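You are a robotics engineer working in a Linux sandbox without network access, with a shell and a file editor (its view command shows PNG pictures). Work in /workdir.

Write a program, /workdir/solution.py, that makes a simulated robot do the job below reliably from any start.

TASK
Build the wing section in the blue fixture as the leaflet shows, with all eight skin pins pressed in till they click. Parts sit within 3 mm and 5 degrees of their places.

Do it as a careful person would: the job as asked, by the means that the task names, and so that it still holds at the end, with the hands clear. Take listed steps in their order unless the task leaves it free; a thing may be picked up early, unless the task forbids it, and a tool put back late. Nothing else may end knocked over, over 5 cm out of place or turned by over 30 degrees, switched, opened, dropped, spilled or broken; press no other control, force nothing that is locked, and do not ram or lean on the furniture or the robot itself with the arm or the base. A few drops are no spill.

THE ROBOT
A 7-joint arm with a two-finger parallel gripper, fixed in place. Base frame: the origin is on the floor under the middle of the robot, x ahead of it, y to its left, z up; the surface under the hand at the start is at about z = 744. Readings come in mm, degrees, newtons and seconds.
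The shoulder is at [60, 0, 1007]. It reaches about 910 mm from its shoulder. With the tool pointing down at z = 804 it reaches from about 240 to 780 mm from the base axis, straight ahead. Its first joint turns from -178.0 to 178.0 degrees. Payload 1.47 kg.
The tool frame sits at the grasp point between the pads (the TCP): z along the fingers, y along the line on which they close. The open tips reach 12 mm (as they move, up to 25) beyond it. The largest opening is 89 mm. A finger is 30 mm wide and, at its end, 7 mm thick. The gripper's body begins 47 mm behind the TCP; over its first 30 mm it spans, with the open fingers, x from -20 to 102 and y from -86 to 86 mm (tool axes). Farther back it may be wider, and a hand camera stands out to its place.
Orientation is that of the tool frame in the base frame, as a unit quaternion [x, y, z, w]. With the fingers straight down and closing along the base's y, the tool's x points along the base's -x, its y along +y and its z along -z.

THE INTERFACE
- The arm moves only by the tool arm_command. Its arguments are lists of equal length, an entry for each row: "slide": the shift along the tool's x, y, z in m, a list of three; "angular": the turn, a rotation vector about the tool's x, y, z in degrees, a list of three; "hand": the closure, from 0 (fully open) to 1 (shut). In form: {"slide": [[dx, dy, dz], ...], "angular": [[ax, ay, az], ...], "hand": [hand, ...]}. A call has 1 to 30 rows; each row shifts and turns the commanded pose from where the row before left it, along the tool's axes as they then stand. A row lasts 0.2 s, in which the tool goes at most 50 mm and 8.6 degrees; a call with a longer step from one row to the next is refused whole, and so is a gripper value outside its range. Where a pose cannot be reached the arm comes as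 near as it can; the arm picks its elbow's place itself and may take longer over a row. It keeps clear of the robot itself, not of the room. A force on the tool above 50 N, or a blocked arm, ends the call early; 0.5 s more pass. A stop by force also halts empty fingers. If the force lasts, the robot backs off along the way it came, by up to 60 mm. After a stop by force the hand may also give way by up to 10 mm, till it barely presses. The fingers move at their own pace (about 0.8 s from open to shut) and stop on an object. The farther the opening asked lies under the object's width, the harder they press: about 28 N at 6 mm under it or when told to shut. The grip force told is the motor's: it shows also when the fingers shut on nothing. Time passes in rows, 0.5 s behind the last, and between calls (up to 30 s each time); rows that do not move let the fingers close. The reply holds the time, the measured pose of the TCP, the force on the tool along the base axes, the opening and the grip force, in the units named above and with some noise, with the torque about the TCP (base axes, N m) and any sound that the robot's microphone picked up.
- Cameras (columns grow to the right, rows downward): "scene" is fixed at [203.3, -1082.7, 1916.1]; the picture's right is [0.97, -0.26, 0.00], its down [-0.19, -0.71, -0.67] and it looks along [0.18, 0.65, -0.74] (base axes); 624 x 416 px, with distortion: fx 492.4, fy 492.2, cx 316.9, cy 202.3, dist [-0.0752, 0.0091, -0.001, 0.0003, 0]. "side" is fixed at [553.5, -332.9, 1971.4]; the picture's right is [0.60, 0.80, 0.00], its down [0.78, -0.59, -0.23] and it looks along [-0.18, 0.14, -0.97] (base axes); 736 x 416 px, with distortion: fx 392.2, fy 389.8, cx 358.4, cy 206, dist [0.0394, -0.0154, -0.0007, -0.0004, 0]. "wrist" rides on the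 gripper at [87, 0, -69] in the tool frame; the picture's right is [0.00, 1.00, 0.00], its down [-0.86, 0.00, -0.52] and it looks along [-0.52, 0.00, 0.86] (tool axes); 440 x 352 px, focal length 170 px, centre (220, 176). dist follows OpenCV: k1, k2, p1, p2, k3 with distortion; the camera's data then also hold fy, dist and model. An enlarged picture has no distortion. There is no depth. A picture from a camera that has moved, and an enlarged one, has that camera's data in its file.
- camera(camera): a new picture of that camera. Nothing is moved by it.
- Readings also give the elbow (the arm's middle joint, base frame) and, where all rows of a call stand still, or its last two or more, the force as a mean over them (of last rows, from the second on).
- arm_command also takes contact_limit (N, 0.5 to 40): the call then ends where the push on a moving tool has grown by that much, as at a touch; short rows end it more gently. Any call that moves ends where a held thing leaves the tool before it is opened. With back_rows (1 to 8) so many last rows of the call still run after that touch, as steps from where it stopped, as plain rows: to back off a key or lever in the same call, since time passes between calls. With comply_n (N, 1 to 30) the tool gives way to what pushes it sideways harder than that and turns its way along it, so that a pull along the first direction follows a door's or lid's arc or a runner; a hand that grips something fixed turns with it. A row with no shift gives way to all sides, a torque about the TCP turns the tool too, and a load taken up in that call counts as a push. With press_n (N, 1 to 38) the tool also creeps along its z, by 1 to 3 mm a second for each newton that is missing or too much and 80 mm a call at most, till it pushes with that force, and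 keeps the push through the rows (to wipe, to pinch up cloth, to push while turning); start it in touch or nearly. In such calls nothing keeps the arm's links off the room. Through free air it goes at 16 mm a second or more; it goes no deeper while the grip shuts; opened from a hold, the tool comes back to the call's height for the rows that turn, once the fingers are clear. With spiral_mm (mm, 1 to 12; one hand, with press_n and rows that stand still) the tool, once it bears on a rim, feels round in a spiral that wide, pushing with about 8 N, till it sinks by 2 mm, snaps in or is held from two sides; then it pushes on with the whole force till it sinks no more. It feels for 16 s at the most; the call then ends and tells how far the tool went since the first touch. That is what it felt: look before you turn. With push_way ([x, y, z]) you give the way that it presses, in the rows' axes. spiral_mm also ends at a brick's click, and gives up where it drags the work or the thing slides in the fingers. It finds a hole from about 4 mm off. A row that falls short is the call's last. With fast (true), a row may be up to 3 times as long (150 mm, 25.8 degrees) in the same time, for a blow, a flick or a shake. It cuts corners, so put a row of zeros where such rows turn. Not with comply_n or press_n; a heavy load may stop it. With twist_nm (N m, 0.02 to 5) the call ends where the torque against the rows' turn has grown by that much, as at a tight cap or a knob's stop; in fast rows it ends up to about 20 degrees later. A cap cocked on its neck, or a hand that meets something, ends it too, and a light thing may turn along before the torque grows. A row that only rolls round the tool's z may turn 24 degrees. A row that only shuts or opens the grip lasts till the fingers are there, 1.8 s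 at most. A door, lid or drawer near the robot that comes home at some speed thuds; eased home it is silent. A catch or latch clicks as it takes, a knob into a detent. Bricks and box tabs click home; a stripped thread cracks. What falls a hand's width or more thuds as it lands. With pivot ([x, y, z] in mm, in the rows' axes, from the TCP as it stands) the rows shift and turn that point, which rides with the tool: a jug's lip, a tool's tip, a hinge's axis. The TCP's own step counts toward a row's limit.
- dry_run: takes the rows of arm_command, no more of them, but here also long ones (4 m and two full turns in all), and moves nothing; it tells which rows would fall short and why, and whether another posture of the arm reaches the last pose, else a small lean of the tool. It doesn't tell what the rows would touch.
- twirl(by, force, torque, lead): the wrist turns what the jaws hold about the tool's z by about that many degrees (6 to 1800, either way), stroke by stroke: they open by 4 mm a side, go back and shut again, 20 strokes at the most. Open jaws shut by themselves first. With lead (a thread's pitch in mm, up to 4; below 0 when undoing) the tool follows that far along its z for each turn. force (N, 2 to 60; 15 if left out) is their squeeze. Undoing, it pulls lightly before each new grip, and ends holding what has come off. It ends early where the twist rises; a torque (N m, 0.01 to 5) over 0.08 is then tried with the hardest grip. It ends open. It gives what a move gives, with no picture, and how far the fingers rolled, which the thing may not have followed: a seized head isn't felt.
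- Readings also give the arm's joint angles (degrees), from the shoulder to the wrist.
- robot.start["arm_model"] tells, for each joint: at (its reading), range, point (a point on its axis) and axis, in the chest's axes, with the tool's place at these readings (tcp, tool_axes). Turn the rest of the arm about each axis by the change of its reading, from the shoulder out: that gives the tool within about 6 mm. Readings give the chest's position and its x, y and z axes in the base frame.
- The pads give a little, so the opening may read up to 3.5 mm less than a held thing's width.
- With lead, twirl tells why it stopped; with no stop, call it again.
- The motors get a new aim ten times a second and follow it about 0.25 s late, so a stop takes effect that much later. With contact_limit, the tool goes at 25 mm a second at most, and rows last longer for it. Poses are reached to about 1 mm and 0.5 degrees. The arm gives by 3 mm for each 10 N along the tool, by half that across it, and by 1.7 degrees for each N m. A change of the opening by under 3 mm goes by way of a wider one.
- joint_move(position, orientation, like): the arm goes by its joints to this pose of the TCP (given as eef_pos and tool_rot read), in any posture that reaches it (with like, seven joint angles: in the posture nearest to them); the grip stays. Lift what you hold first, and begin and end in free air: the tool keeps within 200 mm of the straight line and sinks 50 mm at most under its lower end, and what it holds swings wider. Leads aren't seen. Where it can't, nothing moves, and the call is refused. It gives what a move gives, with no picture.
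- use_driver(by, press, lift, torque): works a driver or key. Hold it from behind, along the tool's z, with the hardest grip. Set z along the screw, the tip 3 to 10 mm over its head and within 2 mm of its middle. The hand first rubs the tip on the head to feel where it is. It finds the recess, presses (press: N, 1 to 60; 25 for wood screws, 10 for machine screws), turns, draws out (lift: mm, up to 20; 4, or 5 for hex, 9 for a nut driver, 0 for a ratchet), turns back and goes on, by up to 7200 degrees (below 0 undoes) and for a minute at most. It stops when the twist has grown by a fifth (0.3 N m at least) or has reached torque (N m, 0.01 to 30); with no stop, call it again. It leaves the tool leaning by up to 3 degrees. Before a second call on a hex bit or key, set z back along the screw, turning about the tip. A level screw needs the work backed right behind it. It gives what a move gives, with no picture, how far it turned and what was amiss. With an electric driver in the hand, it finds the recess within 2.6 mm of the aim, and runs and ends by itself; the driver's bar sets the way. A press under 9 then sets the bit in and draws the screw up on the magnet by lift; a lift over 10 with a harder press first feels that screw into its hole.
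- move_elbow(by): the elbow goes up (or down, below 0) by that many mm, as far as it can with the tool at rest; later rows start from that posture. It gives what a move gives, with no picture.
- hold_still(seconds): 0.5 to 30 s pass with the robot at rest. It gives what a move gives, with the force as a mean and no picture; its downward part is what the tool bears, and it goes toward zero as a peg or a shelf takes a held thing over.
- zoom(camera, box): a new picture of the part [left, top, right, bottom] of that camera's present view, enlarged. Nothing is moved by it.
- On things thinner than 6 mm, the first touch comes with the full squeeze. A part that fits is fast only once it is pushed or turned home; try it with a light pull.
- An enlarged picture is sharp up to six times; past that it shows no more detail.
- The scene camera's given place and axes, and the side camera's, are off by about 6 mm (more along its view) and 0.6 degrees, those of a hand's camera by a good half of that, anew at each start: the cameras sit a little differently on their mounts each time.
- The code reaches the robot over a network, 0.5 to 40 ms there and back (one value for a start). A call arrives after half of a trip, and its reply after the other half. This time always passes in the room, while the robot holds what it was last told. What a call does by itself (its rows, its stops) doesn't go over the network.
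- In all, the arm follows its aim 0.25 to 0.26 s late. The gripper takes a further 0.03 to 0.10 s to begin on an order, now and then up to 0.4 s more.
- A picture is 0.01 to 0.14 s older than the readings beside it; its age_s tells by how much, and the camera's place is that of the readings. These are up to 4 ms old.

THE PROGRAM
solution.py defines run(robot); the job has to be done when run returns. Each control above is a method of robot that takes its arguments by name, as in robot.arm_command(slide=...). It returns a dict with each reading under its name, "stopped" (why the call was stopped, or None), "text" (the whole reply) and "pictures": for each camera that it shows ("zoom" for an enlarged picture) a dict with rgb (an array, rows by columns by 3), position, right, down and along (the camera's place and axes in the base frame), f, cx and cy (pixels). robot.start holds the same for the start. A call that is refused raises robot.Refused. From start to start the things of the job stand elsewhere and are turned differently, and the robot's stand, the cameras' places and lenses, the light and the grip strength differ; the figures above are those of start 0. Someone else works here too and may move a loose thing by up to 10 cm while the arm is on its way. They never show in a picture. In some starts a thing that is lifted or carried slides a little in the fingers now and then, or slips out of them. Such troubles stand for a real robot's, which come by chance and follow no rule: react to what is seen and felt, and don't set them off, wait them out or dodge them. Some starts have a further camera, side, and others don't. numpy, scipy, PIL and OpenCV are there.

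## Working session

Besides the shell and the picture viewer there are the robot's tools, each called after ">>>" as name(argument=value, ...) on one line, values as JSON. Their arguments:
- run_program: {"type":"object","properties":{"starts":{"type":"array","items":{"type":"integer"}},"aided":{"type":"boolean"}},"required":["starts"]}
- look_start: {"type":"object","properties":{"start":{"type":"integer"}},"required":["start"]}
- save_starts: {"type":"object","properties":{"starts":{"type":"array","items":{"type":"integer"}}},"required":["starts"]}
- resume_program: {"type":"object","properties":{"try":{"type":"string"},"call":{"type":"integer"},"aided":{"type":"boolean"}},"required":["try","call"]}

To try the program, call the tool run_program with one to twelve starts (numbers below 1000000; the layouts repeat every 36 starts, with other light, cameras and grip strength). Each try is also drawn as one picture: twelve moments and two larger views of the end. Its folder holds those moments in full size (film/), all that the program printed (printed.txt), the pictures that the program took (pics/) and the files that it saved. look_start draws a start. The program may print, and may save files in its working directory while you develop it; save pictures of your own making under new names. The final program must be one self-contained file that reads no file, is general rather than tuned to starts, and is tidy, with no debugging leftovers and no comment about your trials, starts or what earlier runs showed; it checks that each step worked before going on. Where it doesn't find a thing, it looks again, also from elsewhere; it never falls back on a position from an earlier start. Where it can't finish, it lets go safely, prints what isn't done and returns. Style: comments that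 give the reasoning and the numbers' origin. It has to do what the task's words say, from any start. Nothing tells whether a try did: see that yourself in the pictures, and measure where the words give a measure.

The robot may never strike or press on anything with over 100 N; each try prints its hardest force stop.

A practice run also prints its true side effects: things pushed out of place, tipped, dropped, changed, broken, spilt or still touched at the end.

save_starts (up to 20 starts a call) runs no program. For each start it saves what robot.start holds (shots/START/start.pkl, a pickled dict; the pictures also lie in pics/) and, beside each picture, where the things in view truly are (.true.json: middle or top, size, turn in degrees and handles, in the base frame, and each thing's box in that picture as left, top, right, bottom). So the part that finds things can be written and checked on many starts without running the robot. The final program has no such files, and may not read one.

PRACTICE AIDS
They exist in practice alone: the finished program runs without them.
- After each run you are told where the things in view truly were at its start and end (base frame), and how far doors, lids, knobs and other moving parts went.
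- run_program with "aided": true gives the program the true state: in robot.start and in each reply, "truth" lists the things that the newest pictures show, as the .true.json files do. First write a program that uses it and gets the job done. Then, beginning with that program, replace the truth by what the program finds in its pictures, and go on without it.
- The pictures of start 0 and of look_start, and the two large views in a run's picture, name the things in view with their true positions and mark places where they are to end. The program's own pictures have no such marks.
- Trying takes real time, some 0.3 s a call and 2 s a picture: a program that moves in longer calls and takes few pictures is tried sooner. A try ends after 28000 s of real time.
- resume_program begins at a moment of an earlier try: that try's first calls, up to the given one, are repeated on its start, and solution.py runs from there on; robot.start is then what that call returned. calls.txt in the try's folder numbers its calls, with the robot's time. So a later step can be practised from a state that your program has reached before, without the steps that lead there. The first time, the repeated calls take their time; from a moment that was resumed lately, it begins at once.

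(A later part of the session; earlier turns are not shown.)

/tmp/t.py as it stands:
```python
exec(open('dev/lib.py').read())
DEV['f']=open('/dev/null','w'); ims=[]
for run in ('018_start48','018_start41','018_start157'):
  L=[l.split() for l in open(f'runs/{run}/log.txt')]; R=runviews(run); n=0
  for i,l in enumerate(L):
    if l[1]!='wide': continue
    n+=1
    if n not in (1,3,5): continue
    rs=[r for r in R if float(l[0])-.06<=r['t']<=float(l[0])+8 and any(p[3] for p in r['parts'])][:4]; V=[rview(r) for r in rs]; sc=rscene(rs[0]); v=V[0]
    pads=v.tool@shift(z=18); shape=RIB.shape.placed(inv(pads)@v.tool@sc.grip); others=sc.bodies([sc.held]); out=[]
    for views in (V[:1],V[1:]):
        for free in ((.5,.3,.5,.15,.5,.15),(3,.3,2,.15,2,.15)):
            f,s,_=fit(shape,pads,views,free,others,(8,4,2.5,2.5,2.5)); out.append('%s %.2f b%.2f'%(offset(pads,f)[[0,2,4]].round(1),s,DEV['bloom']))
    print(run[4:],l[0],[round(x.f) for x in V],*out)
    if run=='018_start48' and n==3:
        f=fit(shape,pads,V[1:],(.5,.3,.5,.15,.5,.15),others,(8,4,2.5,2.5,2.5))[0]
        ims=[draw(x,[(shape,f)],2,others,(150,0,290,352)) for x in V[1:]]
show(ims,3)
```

View /workdir/pics/s1.png

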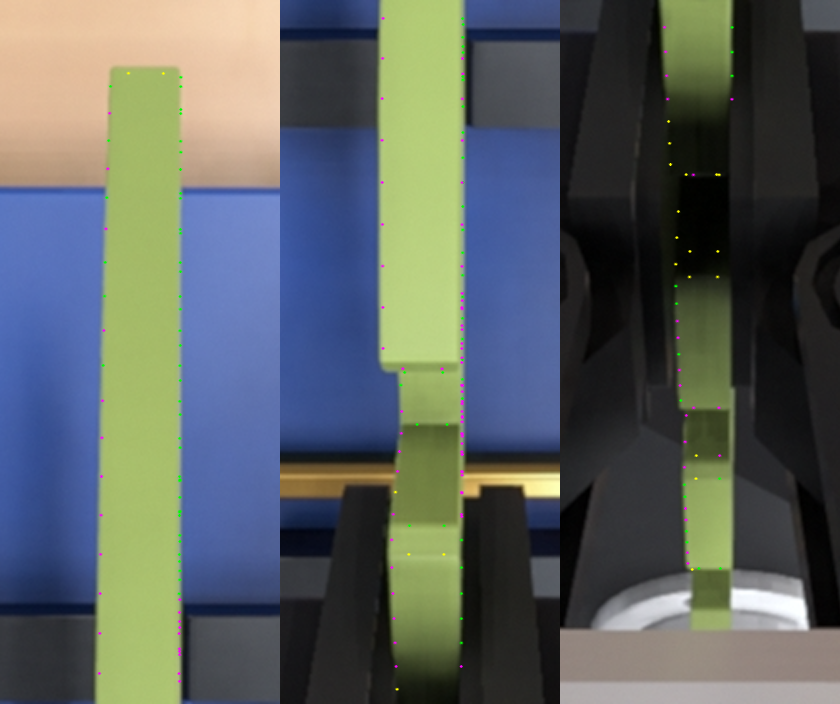

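```bash
cd /workdir; export OMP_NUM_THREADS=1 OPENBLAS_NUM_THREADS=1; sed -i 's/for free in ((.5,.3,.5,.15,.5,.15),(3,.3,2,.15,2,.15)):/for free in ((3,2,2,2,2,1),):/; s/offset(pads,f)\[\[0,2,4\]\]/offset(pads,f)/' /tmp/t.py; python3 /tmp/t.py | cut -c1-150;  python3 dev/h3.py "01[67]" rib "[(.5,(3,.3,2,.15,2,.15)),(.5,(3,2,2,2,2,1)),(.5,(.5,.3,.5,.15,.5,.15)),(.5,(.5,2,.5,2,.5,1))]"
```

```text
start48 68.7 [171, 503, 508, 503] [-0.1  0.1 -0.2 -0.   0.1  0.1] 0.89 b0.30 [ 1.8 -0.2 -2.2 -0.1 -0.5  0.1] 0.82 b0.02
start48 100.3 [171, 503, 506, 500] [ 0.5  0.  -0.4  0.1  0.2  0.1] 0.87 b0.27 [ 1.5 -0.3 -2.6 -0.1 -1.1 -0.1] 0.84 b0.32
start48 131.6 [171, 506, 506, 506] [ 0.3  0.2 -0.3  0.1 -0.   0. ] 0.87 b0.46 [ 0.9 -0.  -1.8 -0.  -0.9 -0. ] 0.84 b0.26
start41 67.2 [174, 508, 510, 504] [ 1.2  0.  -1.5  0.7 -0.   0.3] 0.93 b0.46 [ 2.  -0.2 -1.  -0.2  0.2 -0. ] 0.81 b0.14
start41 98.3 [174, 510, 512, 503] [ 1.2  0.2 -1.6  0.6 -0.   0.1] 0.90 b0.50 [ 1.3  0.1 -1.9  0.1  0.   0. ] 0.79 b0.09
start41 129.6 [175, 517, 513, 510] [ 1.5  0.3 -1.6  0.5 -0.1  0.1] 0.89 b0.43 [ 1.5  0.2 -2.   0.2  0.1 -0. ] 0.77 b0.15
start157 70.0 [175, 524, 521, 524] [ 0.  -0.1  0.1  0.7 -0.   0.1] 0.88 b0.34 [ 0.2  0.2 -0.2  0.3 -0.2 -0. ] 0.81 b0.42
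start157 102.4 [176, 528, 528, 528] [ 0.4 -0.  -0.3  0.3  0.   0. ] 0.87 b0.39 [ 0.8 -0.7 -0.1  0.4  0.1  0. ] 0.85 b0.58
start157 133.8 [176, 528, 520, 524] [ 0.1 -0.1  0.1  0.8  0.2  0.1] 0.86 b0.34 [0.2 0.1 0.3 0.4 0.1 0. ] 0.84 b0.56
(0.5, (3, 0.3, 2, 0.15, 2, 0.15)) mean [-0.36 -0.53  0.04  0.89 -0.31 -0.51  0.17  0.9 ] sd [0.52 0.35 0.11 0.02 0.51 0.44 0.09 0.02]
(0.5, (3, 2, 2, 2, 2, 1)) mean [-0.35 -0.52  0.07  0.89 -0.31 -0.55  0.18  0.9 ] sd [0.53 0.36 0.11 0.02 0.48 0.45 0.1  0.02]
(0.5, (0.5, 0.3, 0.5, 0.15, 0.5, 0.15)) mean [ 0.2  -0.12  0.09  0.89  0.13 -0.16  0.21  0.9 ] sd [0.41 0.17 0.11 0.03 0.38 0.3  0.1  0.03]
(0.5, (0.5, 2, 0.5, 2, 0.5, 1)) mean [ 0.21 -0.11  0.12  0.89  0.14 -0.15  0.23  0.9 ] sd [0.41 0.18 0.12 0.02 0.37 0.3  0.12 0.02]
```

```bash
cd /workdir; ls; wc -l src/*; cat dev/build.sh; cat dev/ed.py; ls runs | tail -20
```

```text
dev
old
pics
runs
shots
solution.py
src
start0
    16 src/00_head.py
   150 src/10_geometry.py
   229 src/20_models.py
   351 src/30_vision.py
   123 src/40_arm.py
   347 src/50_scene.py
   632 src/60_job.py
  1848 total
#!/bin/bash
cd /workdir
if [ "$1" = final ]; then for f in src/*.py; do cat $f; echo; echo; done | grep -v '#DEV' | python3 -c "
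import sys,re; s=sys.stdin.read(); sys.stdout.write(re.sub(r'\n{4,}','\n\n\n',s).rstrip()+'\n')" > solution.py
else for f in src/*.py dev/devtools.py $1; do cat $f; echo; echo; done > solution.py; fi
python3 -c "import time;t=time.time();import solution;print('ok',round(time.time()-t,1))"; wc -l solution.py
def sub(f,a,b):
    f='/workdir/src/'+{'g':'10_geometry','m':'20_models','v':'30_vision','a':'40_arm','s':'50_scene','j':'60_job','h':'00_head'}[f]+'.py'
    s=open(f).read(); assert s.count(a)==1,(s.count(a),f,a); open(f,'w').write(s.replace(a,b))
016_start160
016_start161
016_start162
016_start163
017_start112
017_start144
017_start146
017_start152
017_start157
017_start158
017_start17
017_start41
017_start48
017_start49
017_start55
017_start80
018_start157
018_start41
018_start48
018_start55
```

```bash
cd /workdir; cat src/00_head* src/10_geometry* src/20_models*
```

```text
"""Builds the leaflet's wing section in the blue fixture: five ribs, two spars, two stringers, the skin, eight pins.

Everything is located by fitting edge models of the kit to pictures of the hand camera. The camera is calibrated
on the fixture first, so that its errors cancel between the place where a part is taken and its seat. Each part
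is measured where it lies and again in the fingers, is lowered by touch, and is inspected before the next one.
A part that was moved or has slipped is searched for and taken as it lies.
"""
from copy import copy
from functools import lru_cache
from itertools import islice, product

import cv2
import numpy as np
from numpy.linalg import inv, norm
from scipy import ndimage
from scipy.spatial.transform import Rotation
# ---------------------------------------------------------------- poses and shapes
# Lengths are in mm and angles in degrees. A pose is a 4 x 4 matrix.


def pose(p=(0, 0, 0), R=None):
    T = np.eye(4)
    T[:3, 3] = p
    if R is not None:
        T[:3, :3] = R
    return T


def shift(x=0.0, y=0.0, z=0.0):
    return pose((x, y, z))


def turn(axis, angle):
    T, c, s = np.eye(4), np.cos(np.radians(angle)), np.sin(np.radians(angle))
    i, j = {"x": (1, 2), "y": (2, 0), "z": (0, 1)}[axis]
    T[i, i], T[i, j], T[j, i], T[j, j] = c, -s, s, c
    return T


def nudge(d):
    """The pose for a shift d[:3] and a rotation vector d[3:]; also for many at once."""
    T = np.zeros(d.shape[:-1] + (4, 4))
    T[..., :3, :3] = Rotation.from_rotvec(d[..., 3:].reshape(-1, 3), degrees=True).as_matrix().reshape(d.shape[:-1] + (3, 3))
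    T[..., :3, 3], T[..., 3, 3] = d[..., :3], 1
    return T


def offset(A, B):
    """Shift and rotation vector that lead from pose A to pose B, in A's axes."""
    D = inv(A) @ B
    return np.r_[D[:3, 3], Rotation.from_matrix(D[:3, :3]).as_rotvec(degrees=True)]


def apply(T, points):
    return np.asarray(points, float) @ T[:3, :3].T + T[:3, 3]


def heading(v):
    return np.degrees(np.arctan2(v[..., 1], v[..., 0]))


def slant(v):
    """The angle between a unit vector and the vertical."""
    return np.degrees(np.arccos(np.clip(v[..., 2], -1, 1)))


def level(T):
    """The level frame at a pose's origin, with the same heading."""
    return pose(T[:3, 3]) @ turn("z", heading(T[:, 0]))


def unit(v):
    return v / np.maximum(norm(v, axis=-1, keepdims=True), 1e-9)


def frame_along(p, z):
    """Some frame at p with this z axis."""
    x = unit(np.cross(np.eye(3)[np.argmin(abs(z))], z))
    return pose(p, np.c_[x, np.cross(z, x), z])


def circle(u, v, r, n=20):
    a = np.arange(n) * 2 * np.pi / n
    return np.c_[u + r * np.cos(a), v + r * np.sin(a)]


def prism(outline, axis, lo, hi, taper=1.0):
    """Faces (corners, normal) and edges (two ends, two normals) of an outline drawn out along an axis."""
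    flat = np.array(outline, float)
    ends = [np.insert(flat, axis, lo, axis=1), np.insert(taper * flat, axis, hi, axis=1)]
    e = np.eye(3)[axis]
    sides = unit(np.cross(np.roll(ends[0], -1, 0) - ends[0], ends[1] - ends[0]))
    sides *= np.sign(np.sum(sides * (ends[0] - ends[0].mean(0)) * norm(np.roll(flat, -1, 0) - flat, axis=1)[:, None]))
    faces, edges = [(ends[0], -e), (ends[1], e)], []
    for i, n in enumerate(sides):
        j = (i + 1) % len(flat)
        faces.append((np.array([ends[0][i], ends[0][j], ends[1][j], ends[1][i]]), n))
        edges += [(ends[0][i], ends[0][j], n, -e), (ends[1][i], ends[1][j], n, e),
                  (ends[0][i], ends[1][i], n, sides[i - 1])]
    return faces, edges


def box(x0, x1, y0, y1, z0, z1):
    return prism([(x0, y0), (x1, y0), (x1, y1), (x0, y1)], 2, z0, z1)


def cone(z0, z1, r0, r1, n=14):
    return prism(circle(0, 0, r0, n), 2, z0, z1, r1 / r0)


def mark(outline, axis, level, side=1):
    """A line drawn on a face, such as a hole's rim: edges without faces."""
    ring = np.insert(np.array(outline, float), axis, level, axis=1)
    n = side * np.eye(3)[axis]
    return [], [(a, b, n, n) for a, b in zip(ring, np.roll(ring, -1, 0))]


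def placed(pieces, T):
    """The same (colour, prism) pairs, moved to the pose T."""
    R = T[:3, :3]
    return [(colour, ([(apply(T, corners), R @ n) for corners, n in faces],
                      [(apply(T, a), apply(T, b), R @ n1, R @ n2) for a, b, n1, n2 in edges]))
            for colour, (faces, edges) in pieces]


PAINTS = (None, "blue", "green", "gold", "orange", "red", "white", "grey", "polished", "black")
SKYWARD = 0.6  # a polished face looks grey only if its normal points up this much; otherwise it mirrors the bench


class Shape:
    """A body as the camera sees it: its faces, and points along its edges."""

    def __init__(self, pieces, step=4.0):
        """pieces: (colour, prism) pairs; a piece without a colour only hides what lies behind it."""
        faces = [(corners, n, PAINTS.index(colour)) for colour, (faces, _) in pieces for corners, n in faces]
        self.corners = np.vstack([corners for corners, _, _ in faces])
        self.starts = np.cumsum([0] + [len(corners) for corners, _, _ in faces])
        self.normals, self.paints = np.array([n for _, n, _ in faces]), np.array([colour for _, _, colour in faces])
        rows, colours = [], []
        for colour, (_, edges) in pieces:
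            for a, b, n1, n2 in edges if colour else []:
                count = max(1, round(norm(b - a) / step))
                for s in (np.arange(count) + 0.5) / count:
                    rows.append((a + s * (b - a), unit(b - a), n1, n2))
                    colours.append(colour)
        self.points, self.tangents, self.n1, self.n2 = np.array(rows).reshape(-1, 4, 3).transpose(1, 0, 2)
        self.colours = np.array(colours)
        bend = np.sum(self.n1 * self.n2, 1)
        self.distinct = (bend < 0.87) | (bend > 0.9999)  # a bend of over 30 degrees, or a drawn line

    def outline(self, k, C, up):
        """Of the edge points k, at the pose or poses C in a camera's frame whose vertical is `up`: their places,
        whether they bound the body's colour, whether both their faces show, and the way out of the colour."""
        R = np.swapaxes(C[..., :3, :3], -1, -2)
        Q, N1, N2 = self.points[k] @ R + C[..., None, :3, 3], self.n1[k] @ R, self.n2[k] @ R
        front1, front2 = np.sum(Q * N1, -1) < 0, np.sum(Q * N2, -1) < 0
        matt = self.colours[k] != "polished"
        plain1, plain2 = front1 & (matt | (N1 @ up > SKYWARD)), front2 & (matt | (N2 @ up > SKYWARD))
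        out = np.where((front1 & front2)[..., None], np.where(plain1[..., None], N2, N1), N1 + N2)
        return Q, plain1 != plain2, front1, front2, out

    def placed(self, T):
        moved = copy(self)
        moved.corners, moved.points = apply(T, self.corners), apply(T, self.points)
        moved.normals, moved.tangents, moved.n1, moved.n2 = (v @ T[:3, :3].T for v in (self.normals, self.tangents, self.n1, self.n2))
        return moved
# ---------------------------------------------------------------- the kit
# All sizes were measured in close-up pictures. The fixture's frame lies on top of its plate, midway
# between the dowels: x runs from the ribs' noses (the brass bar's side) to their tails, y along the span.

STATIONS = (-96, -48, 0, 48, 96)  # the combs' slots
HOLES = (-72, -24, 24, 72)  # the pin holes along a spar
PLATE = [("blue", box(-109.6, 131.6, -149.5, 149.5, -12, 0))]
PLATE += [("blue", prism([(s * 123.2, 0), (s * 148, 0), (s * 148, 50), (s * 125.9, 50), (s * 123.2, 47.3)], 0, -31.9, 31.9))
          for s in (-1, 1)]
TEETH = [("grey", prism([(a, 0), (b, 0), (b, 8), (b - 1.3, 11.8), (a + 1.3, 11.8), (a, 8)], 0, x - 7.9, x + 7.9))
         for x in (-60, 60) for a, b in zip((-115,) + tuple(y + 3.7 for y in STATIONS), tuple(y - 3.7 for y in STATIONS) + (115,))]
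FIXTURE = Shape(PLATE + TEETH + [(None, box(-39, -29, -116, 116, 0, 7))], step=5)


def notch(x, half, floor):
    """A notch in a rib's top edge, with its lead-in chamfers, from tail to nose."""
    return [(x + half + 1.45, 50), (x + half, 48), (x + half, floor), (x - half, floor), (x - half, 48), (x - half - 1.45, 50)]


RIB_OUTLINE = ([(-102.8, 16), (-99.8, 6.7), (-94.6, 1.9), (-88, 0), (-39.6, 0), (-39.6, 8.7), (-28.4, 8.7), (-28.4, 0),
                (127.8, 0), (127.8, 5), (117, 17), (103, 29.5), (85.6, 42.2)]
               + notch(60, 7.5, 32) + notch(20, 6.4, 38) + notch(-20, 6.4, 38) + notch(-60, 7.5, 32)
               + [(-81.7, 45.8), (-94, 36.9), (-100.8, 25.8)])
RIB_HOLES = ((-84, 20.7, 8.4), (0, 21, 10.3), (39, 21, 10.3), (90, 17, 8.4))
RIB_BODY = [("green", prism(RIB_OUTLINE, 1, -2.95, 2.95))]
RIB_BODY += [("green", mark(circle(*hole, n=12), 1, 2.95 * s, s)) for hole in RIB_HOLES for s in (-1, 1)]

SPAR_OUTLINE = [(-122, 36), (-122, 0)] + [(x + dx, z) for x in STATIONS for dx, z in ((-3.5, 0), (-3.5, 18), (3.5, 18), (3.5, 0))]
SPAR_OUTLINE += [(122, 0), (122, 36)]
SPAR_BODY = [("polished", prism(SPAR_OUTLINE, 1, -7.05, 7.05))] + [("polished", mark(circle(x, 0, 2.5, 8), 2, 36)) for x in HOLES]

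STRINGER_BODY = [("gold", box(-122, 122, -6, 6, -6, 6))]

SKIN_OUTLINE = [(s * x, s * y) for s in (-1, 1) for x, y in ((122, -69), (122, -18), (148, -12), (148, 12), (122, 18), (122, 69))]
SKIN_BODY = [("white", prism(SKIN_OUTLINE, 2, 0, 3)), ("red", prism(circle(0, 0, 10.9), 2, 3, 27))]
SKIN_BODY += [("white", mark(circle(x, y, 2.6, 8), 2, 3)) for x in HOLES for y in (-60, 60)]
SKIN_BODY += [("white", mark(circle(x, 0, 3.5, 10), 2, 3)) for x in (-136, 136)]

# A pin's origin is its shoulder, which ends up on the skin.
PIN_BODY = [("grey", cone(-13.9, -10.8, 0.7, 2)), ("grey", cone(-10.8, 0, 2, 2)), ("orange", cone(0, 26.1, 5.95, 5.95, 20)),
            ("orange", cone(26.1, 28.1, 5.95, 4.35)), ("grey", cone(28.1, 34.1, 3, 3)), ("grey", cone(34.1, 36.7, 4.45, 4.45))]

# The rib rack and the pin bar have their origins on the bench; SLOTS and SOCKETS are what stands in them.
SLOTS = [shift(0, y, 8) for y in (-68, -34, 0, 34, 68)]
TEETH_TOP = 21.5
RACK_BODY = [("white", box(-79.6, 99.8, -83.9, 83.9, 0, 8))]
RACK_BODY += [("white", box(x - 7.9, x + 7.9, max(y - 13.5, -84), min(y + 13.5, 84), 8, TEETH_TOP))
              for x in (-60, 80) for y in (-85, -51, -17, 17, 51, 85)]
SOCKETS = [shift(36 * (i - 3.5), 0, 20.3) for i in range(8)]
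BAR_BODY = [("white", box(-146, 146, -14, 14, 0, 20.3))]
RACK, BAR = Shape(RACK_BODY), Shape(BAR_BODY)
BENCH = Shape([(None, box(-1500, 1500, -1500, 1500, -10, 0))])
DOWELS = Shape([(None, prism(circle(0, y, 3, 8), 2, 50, 64)) for y in (-136, 136)])
# The leaflet's board, 420 x 300, leans back by 30 degrees from its front edge (the origin).
STAND = Shape([("white", prism([(0, 0), (0, 5), (148, 266), (175, 266), (175, 0)], 1, -210, 210))], step=10)


def tip_depth(gap):
    """How far the finger tips reach beyond the TCP: they swing on 55 mm links, from 25 to 12 when wide open."""
    return np.sqrt(55 ** 2 - (gap / 2 - 8.85) ** 2) - 30


@lru_cache(maxsize=None)
def hand_shape(gap):
    """The gripper in the tool's frame: finger plates, the narrower links behind them, the body and the wrist."""
    g, tip, wide = gap / 2, tip_depth(gap), 53 + 0.37 * gap
    pieces = [box(-30, 30, -wide, wide, -90, -47), box(-38, 38, -wide, wide, -160, -90), box(-50, 50, -50, 50, -300, -160)]
    link = [(g, tip - 7), (g + 13.5, tip - 7), (g + 14, tip - 35), (g + 18, tip - 48), (wide, -47), (g, -47)]
    for s in (-1, 1):
        pieces += [box(-15.5, 15.5, s * g, s * (g + 7.5), tip - 40, tip), prism([(s * y, z) for y, z in link], 0, -10, 10)]
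    return Shape([("black", piece) for piece in pieces], step=3)


CAMERA_HOUSING = Shape([("black", box(70, 102, -25, 25, -100, -58))], step=6)


def hand_points(T, gap):
    """Points all over the hand at the pose T, to test its room with."""
    return apply(T, np.vstack([hand_shape(round(gap)).points, CAMERA_HOUSING.points]))


def fingers_down(width=0):
    """The tool's pose with the tips at the origin, when the fingers are that far apart."""
    return turn("x", 180) @ shift(z=-tip_depth(width))


class Grip:
    """A way to hold a part: the tool's pose T in the part's frame, and the width between the pads."""

    def __init__(self, T, width, cost, sink=0, drag=False):
        self.T, self.width, self.cost = T, width, cost
        self.start, self.span = T, width  # the pose that the open hand comes to, and what lies between its fingers
        self.steepest = 63  # how far from the vertical the hand may lean
        self.sink = sink  # it goes this much deeper if nothing stops it
        self.drag = drag  # too weak or too far off balance to lift the part
        self.topple = False  # it holds the part upside down, only to lay it on its side


def top_grips(x, floor, yaw, width, cost, tilts=(0, 10, -10, 20, -20, 30, -30), drag=False):
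    """Grips from above: the pads are at x along the part and reach down to the height `floor`.

    The camera is on the part's +x side before the turn by yaw. Tilted grips reach farther.
    """
    return [Grip(shift(x, 0, floor + 15.5 * abs(np.sin(np.radians(tilt)))) @ turn("z", yaw) @ turn("y", tilt) @ fingers_down(width),
                 width, cost, drag=drag) for tilt in tilts]


def rolled_grips(x, top, width, cost, most, tilts):
    """Grips that come down at an angle to a part's sides and turn it about its bottom edge as they shut.

    They stand up a part that leans; the pads slide readily, as their friction cone is only about 20 degrees wide.
    The open tips must pass the top edge by `overlap`.
    """
    grips = []
    for roll, overlap in ((12, 22), (12, 14), (22, 14), (30, 12), (30, 7), (40, 12), (40, 7)):
        if roll > most:
            break
        span = width * np.cos(np.radians(roll)) + 2 * top * np.sin(np.radians(roll))
        floor = top * np.cos(np.radians(roll)) - overlap - (25 - tip_depth(span + 7))
        for yaw, side in ((0, 1), (0, -1), (180, 1), (180, -1)):
            for grip in top_grips(x, floor, yaw, width, cost + roll / 6 + 12 / overlap + (yaw > 0) * np.sign(x) / 2, tilts):
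                grip.start, grip.span = turn("x", side * roll) @ grip.T, span
                grip.steepest = 63 if roll < 25 else 40  # a part that lies flatter is pushed away instead
                grips.append(grip)
    return grips


def corner_grip(T, tilt, width, cost):
    """A grip for a part that has fallen over with T's x axis down; the pads' corners reach down to T's origin.

    The fingers lean by `tilt` from the part's own vertical, so they can both take it and stand it up.
    """
    return Grip(T @ turn("y", -tilt) @ shift(-15.5) @ turn("z", 180) @ fingers_down(width), width, cost, sink=2)


def side_grips(x, half, width, cost, tilts=(0, 25, -25), drag=False):
    """Grips across the height of a part that lies on its side, the tips 1 mm short of the bench."""
    return [Grip(shift(0, 0, width / 2) @ turn("x", 90 * s) @ grip.T, width, cost, drag=drag)
            for s in (1, -1) for yaw in (0, 180) for grip in top_grips(x, 1 - half, yaw, width, cost, tilts)]


def bottom_grips(places, top, floors, width, steepest):
    """Grips on the bottom edge of a part that has landed on its top."""
    over, grips = shift(z=top) @ turn("x", 180), []
    for x, cost in places:
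        grips += [grip for floor in floors for yaw in (0, 180) for grip in top_grips(x, floor, yaw, width, cost + floor / 20, (0, 20, -20))]
        grips += rolled_grips(x, top, width, cost + 1, steepest, (0, 15, -15))
    for grip in grips:
        grip.T, grip.start, grip.topple = over @ grip.T, over @ grip.start, True
    return grips


class Kind:
    """What the program knows about one sort of part."""

    def __init__(self, name, body, colour, grips, handles, seats, turns, lead, top, early=0.0, rolls=(0,), axis=0, step=3.0):
        self.name, self.shape, self.colour = name, Shape(body, step), colour
        self.grips = grips  # to put it in with
        self.handles = handles  # only to move it about on the bench
        self.seats = seats  # in the fixture's frame
        self.turns = [turn("z", a) for a in turns]  # turns about the vertical that leave it the same
        self.rolls, self.axis = rolls, axis  # the same about its long axis (0: x, 2: z)
        self.lead = lead  # from first meeting its guides to its seat
        self.top = top  # where it can be pressed on
        self.early = early  # it stands by itself this far above its seat and can be pushed home from there
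        self.proof = 0.5 if axis else 0.6  # a fit that scores more is real; a pin's few edge points score less
        self.middle = self.shape.points[self.shape.colours == colour].mean(0)
        self.ridge = np.array([(x, 0, top) for x in (range(-100, 101, 2) if axis == 0 else [0])])


def rib_kind():
    """Held 25 mm behind its middle, a rib shows its tail to the camera. Lying flat, it can be held by the middle tooth."""
    grips = [grip for x, floor, cost in ((25, 24, 0), (5, 24, 1), (45, 24, 1), (-15, 24, 1.5), (-40, 24, 2), (25, 39, 3),
                                         (-15, 39, 4), (70, 14, 4), (-78, 14, 5), (100, 8, 7))
             for yaw in (0, 180) for grip in top_grips(x, floor, yaw, 6, cost + yaw / 180)]
    grips += [grip for x, top, cost in ((25, 50, 0), (0, 50, 0.5), (-25, 50, 1), (-85, 42, 4), (100, 36, 6))
              for grip in rolled_grips(x, top, 6, cost + 1, 22, (0, 15, -15))]
    grips += [corner_grip(shift(0, s * depth, 39.5 + (5 + depth) * np.tan(np.radians(tilt))) @ turn("z", 90 * s), tilt, 27.2, cost)
              for s in (1, -1) for depth, tilt, cost in ((2, 30, 2), (2, 40, 2.5), (0, 50, 4.5))]
    handles = [grip for x in (10, 0, 25, -15, 40, -30, 54, -44, 68, -58) for grip in side_grips(x, 3, 50, ((x - 10) / 25) ** 2)]
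    handles += bottom_grips([(x, abs(x - 10) / 25) for x in (10, 35, -15, 60, -55, 85, -75)], 50, (24, 39), 6, 40)
    return Kind("rib", RIB_BODY, "green", grips, handles, [shift(0, y, 0) for y in STATIONS], (0,), lead=12, top=50)


def spar_kind():
    """At 24 mm from the middle the fingers go down between two ribs and the camera sees the spar's end.

    From about 70 mm off the middle its weight begins to turn it between the pads.
    """
    grips = [grip for x in range(-78, 79, 6) for floor in (10, 19) for s in (1, -1)
             for grip in top_grips(x, floor, 90 - 90 * s, 14, (x / 40) ** 2 + (s * x < 20) + (floor - 10) / 10)]
    grips += [grip for x in (-72, -48, -24, 0, 24, 48, 72) for grip in rolled_grips(x, 36, 14, (x / 40) ** 2, 40, (0, 15, -15, 30, -30))]
    handles = [grip for x in (0, 24, -24, 48, -48) for grip in side_grips(x, 7, 36, (x / 24) ** 2)]
    handles += bottom_grips([(x, (x / 40) ** 2) for x in (0, 24, -24, 66, -66)], 36, (19, 26), 14, 40)
    handles += [grip for x in (-124, -110, -90, -70, 70, 90, 110, 124) for grip in side_grips(x, 7, 36, 6 + abs(x) / 50, drag=True)]
    handles += [grip for x in (-112, -96, -48, 0, 48, 96, 112) for floor in (10, 29) for yaw in (0, 180)
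                for grip in top_grips(x, floor, yaw, 14, abs(x) / 50 + floor / 15, (0, 25, -25), drag=True)]
    return Kind("spar", SPAR_BODY, "polished", grips, handles, [shift(x, 0, 14) @ turn("z", 90) for x in (60, -60)], (0, 180),
                lead=36, top=36, early=20)


def stringer_kind():
    grips = [grip for x in (-78, -66, -48, -24, 0, 24, 48, 66, 78) for s in (1, -1)
             for grip in top_grips(x, -3.5, 90 - 90 * s, 12, (x / 50) ** 2 + 2 * (s * x < 20))]
    handles = [grip for x in (-124, -112, -96, -48, 0, 48, 96, 112, 124) for floor in (-3.5, 3) for yaw in (0, 180)
               for grip in top_grips(x, floor, yaw, 12, abs(x) / 50 + 3 * (floor > 0), (0, 25, -25), drag=True)]
    return Kind("stringer", STRINGER_BODY, "gold", grips, handles, [shift(x, 0, 44) @ turn("z", 90) for x in (20, -20)], (0, 180),
                lead=12, top=6, rolls=(0, 90, 180, 270))


def skin_kind():
    grips = [grip for yaw in range(0, 360, 30) for grip in top_grips(0, 7, yaw, 22, 0.5 * (yaw % 180 > 0))]
    return Kind("skin", SKIN_BODY, "white", grips, [], [shift(0, 0, 50) @ turn("z", 90)], (0, 180), lead=14, top=3, step=4)


def pin_kind():
    grips = [grip for yaw in range(0, 360, 45) for grip in top_grips(0, 5, yaw, 12, 0)]
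    grips += [corner_grip(shift(5, 0, z), tilt, 12, 2) for tilt, z in ((30, 17), (40, 20))]
    # One that has rolled against something is taken near one end, or between both ends by the edge of the pads.
    ways = [(x, 0, 0, 0, 12, abs(x - 13) / 8) for x in (13, 24, 2, 33, -7)] + [(-19, 0, 0, 0, 4, 5), (47, 0, 0, 0, 9, 5)]
    ways += [(11.5, y, 90 + skew, 0, 51, 4 + abs(y) / 4 + abs(skew) / 5) for y in (0, 7, -7, 10, -10, 13, -13) for skew in (0, 12, -12)]
    ways += [(12, 0, yaw, tilt, width, cost) for yaw, width, cost in ((0, 12, 0), (90, 51, 4)) for tilt in (25, -25, 45, -45)]
    handles = [Grip(turn("y", -90) @ shift(x, y, -5) @ turn("z", yaw + half) @ turn("y", tilt) @ shift(-15.5 * np.sign(tilt))
                    @ fingers_down(width), width, cost) for x, y, yaw, tilt, width, cost in ways for half in (0, 180)]
    return Kind("pin", PIN_BODY, "orange", grips, handles, [shift(x, y, 53) for y in HOLES[::-1] for x in (60, -60)], range(0, 360, 45),
                lead=14, top=37, early=4, rolls=range(0, 360, 2), axis=2, step=1.5)


STEPS = RIB, SPAR, STRINGER, SKIN, PIN = rib_kind(), spar_kind(), stringer_kind(), skin_kind(), pin_kind()  # the leaflet's order
```

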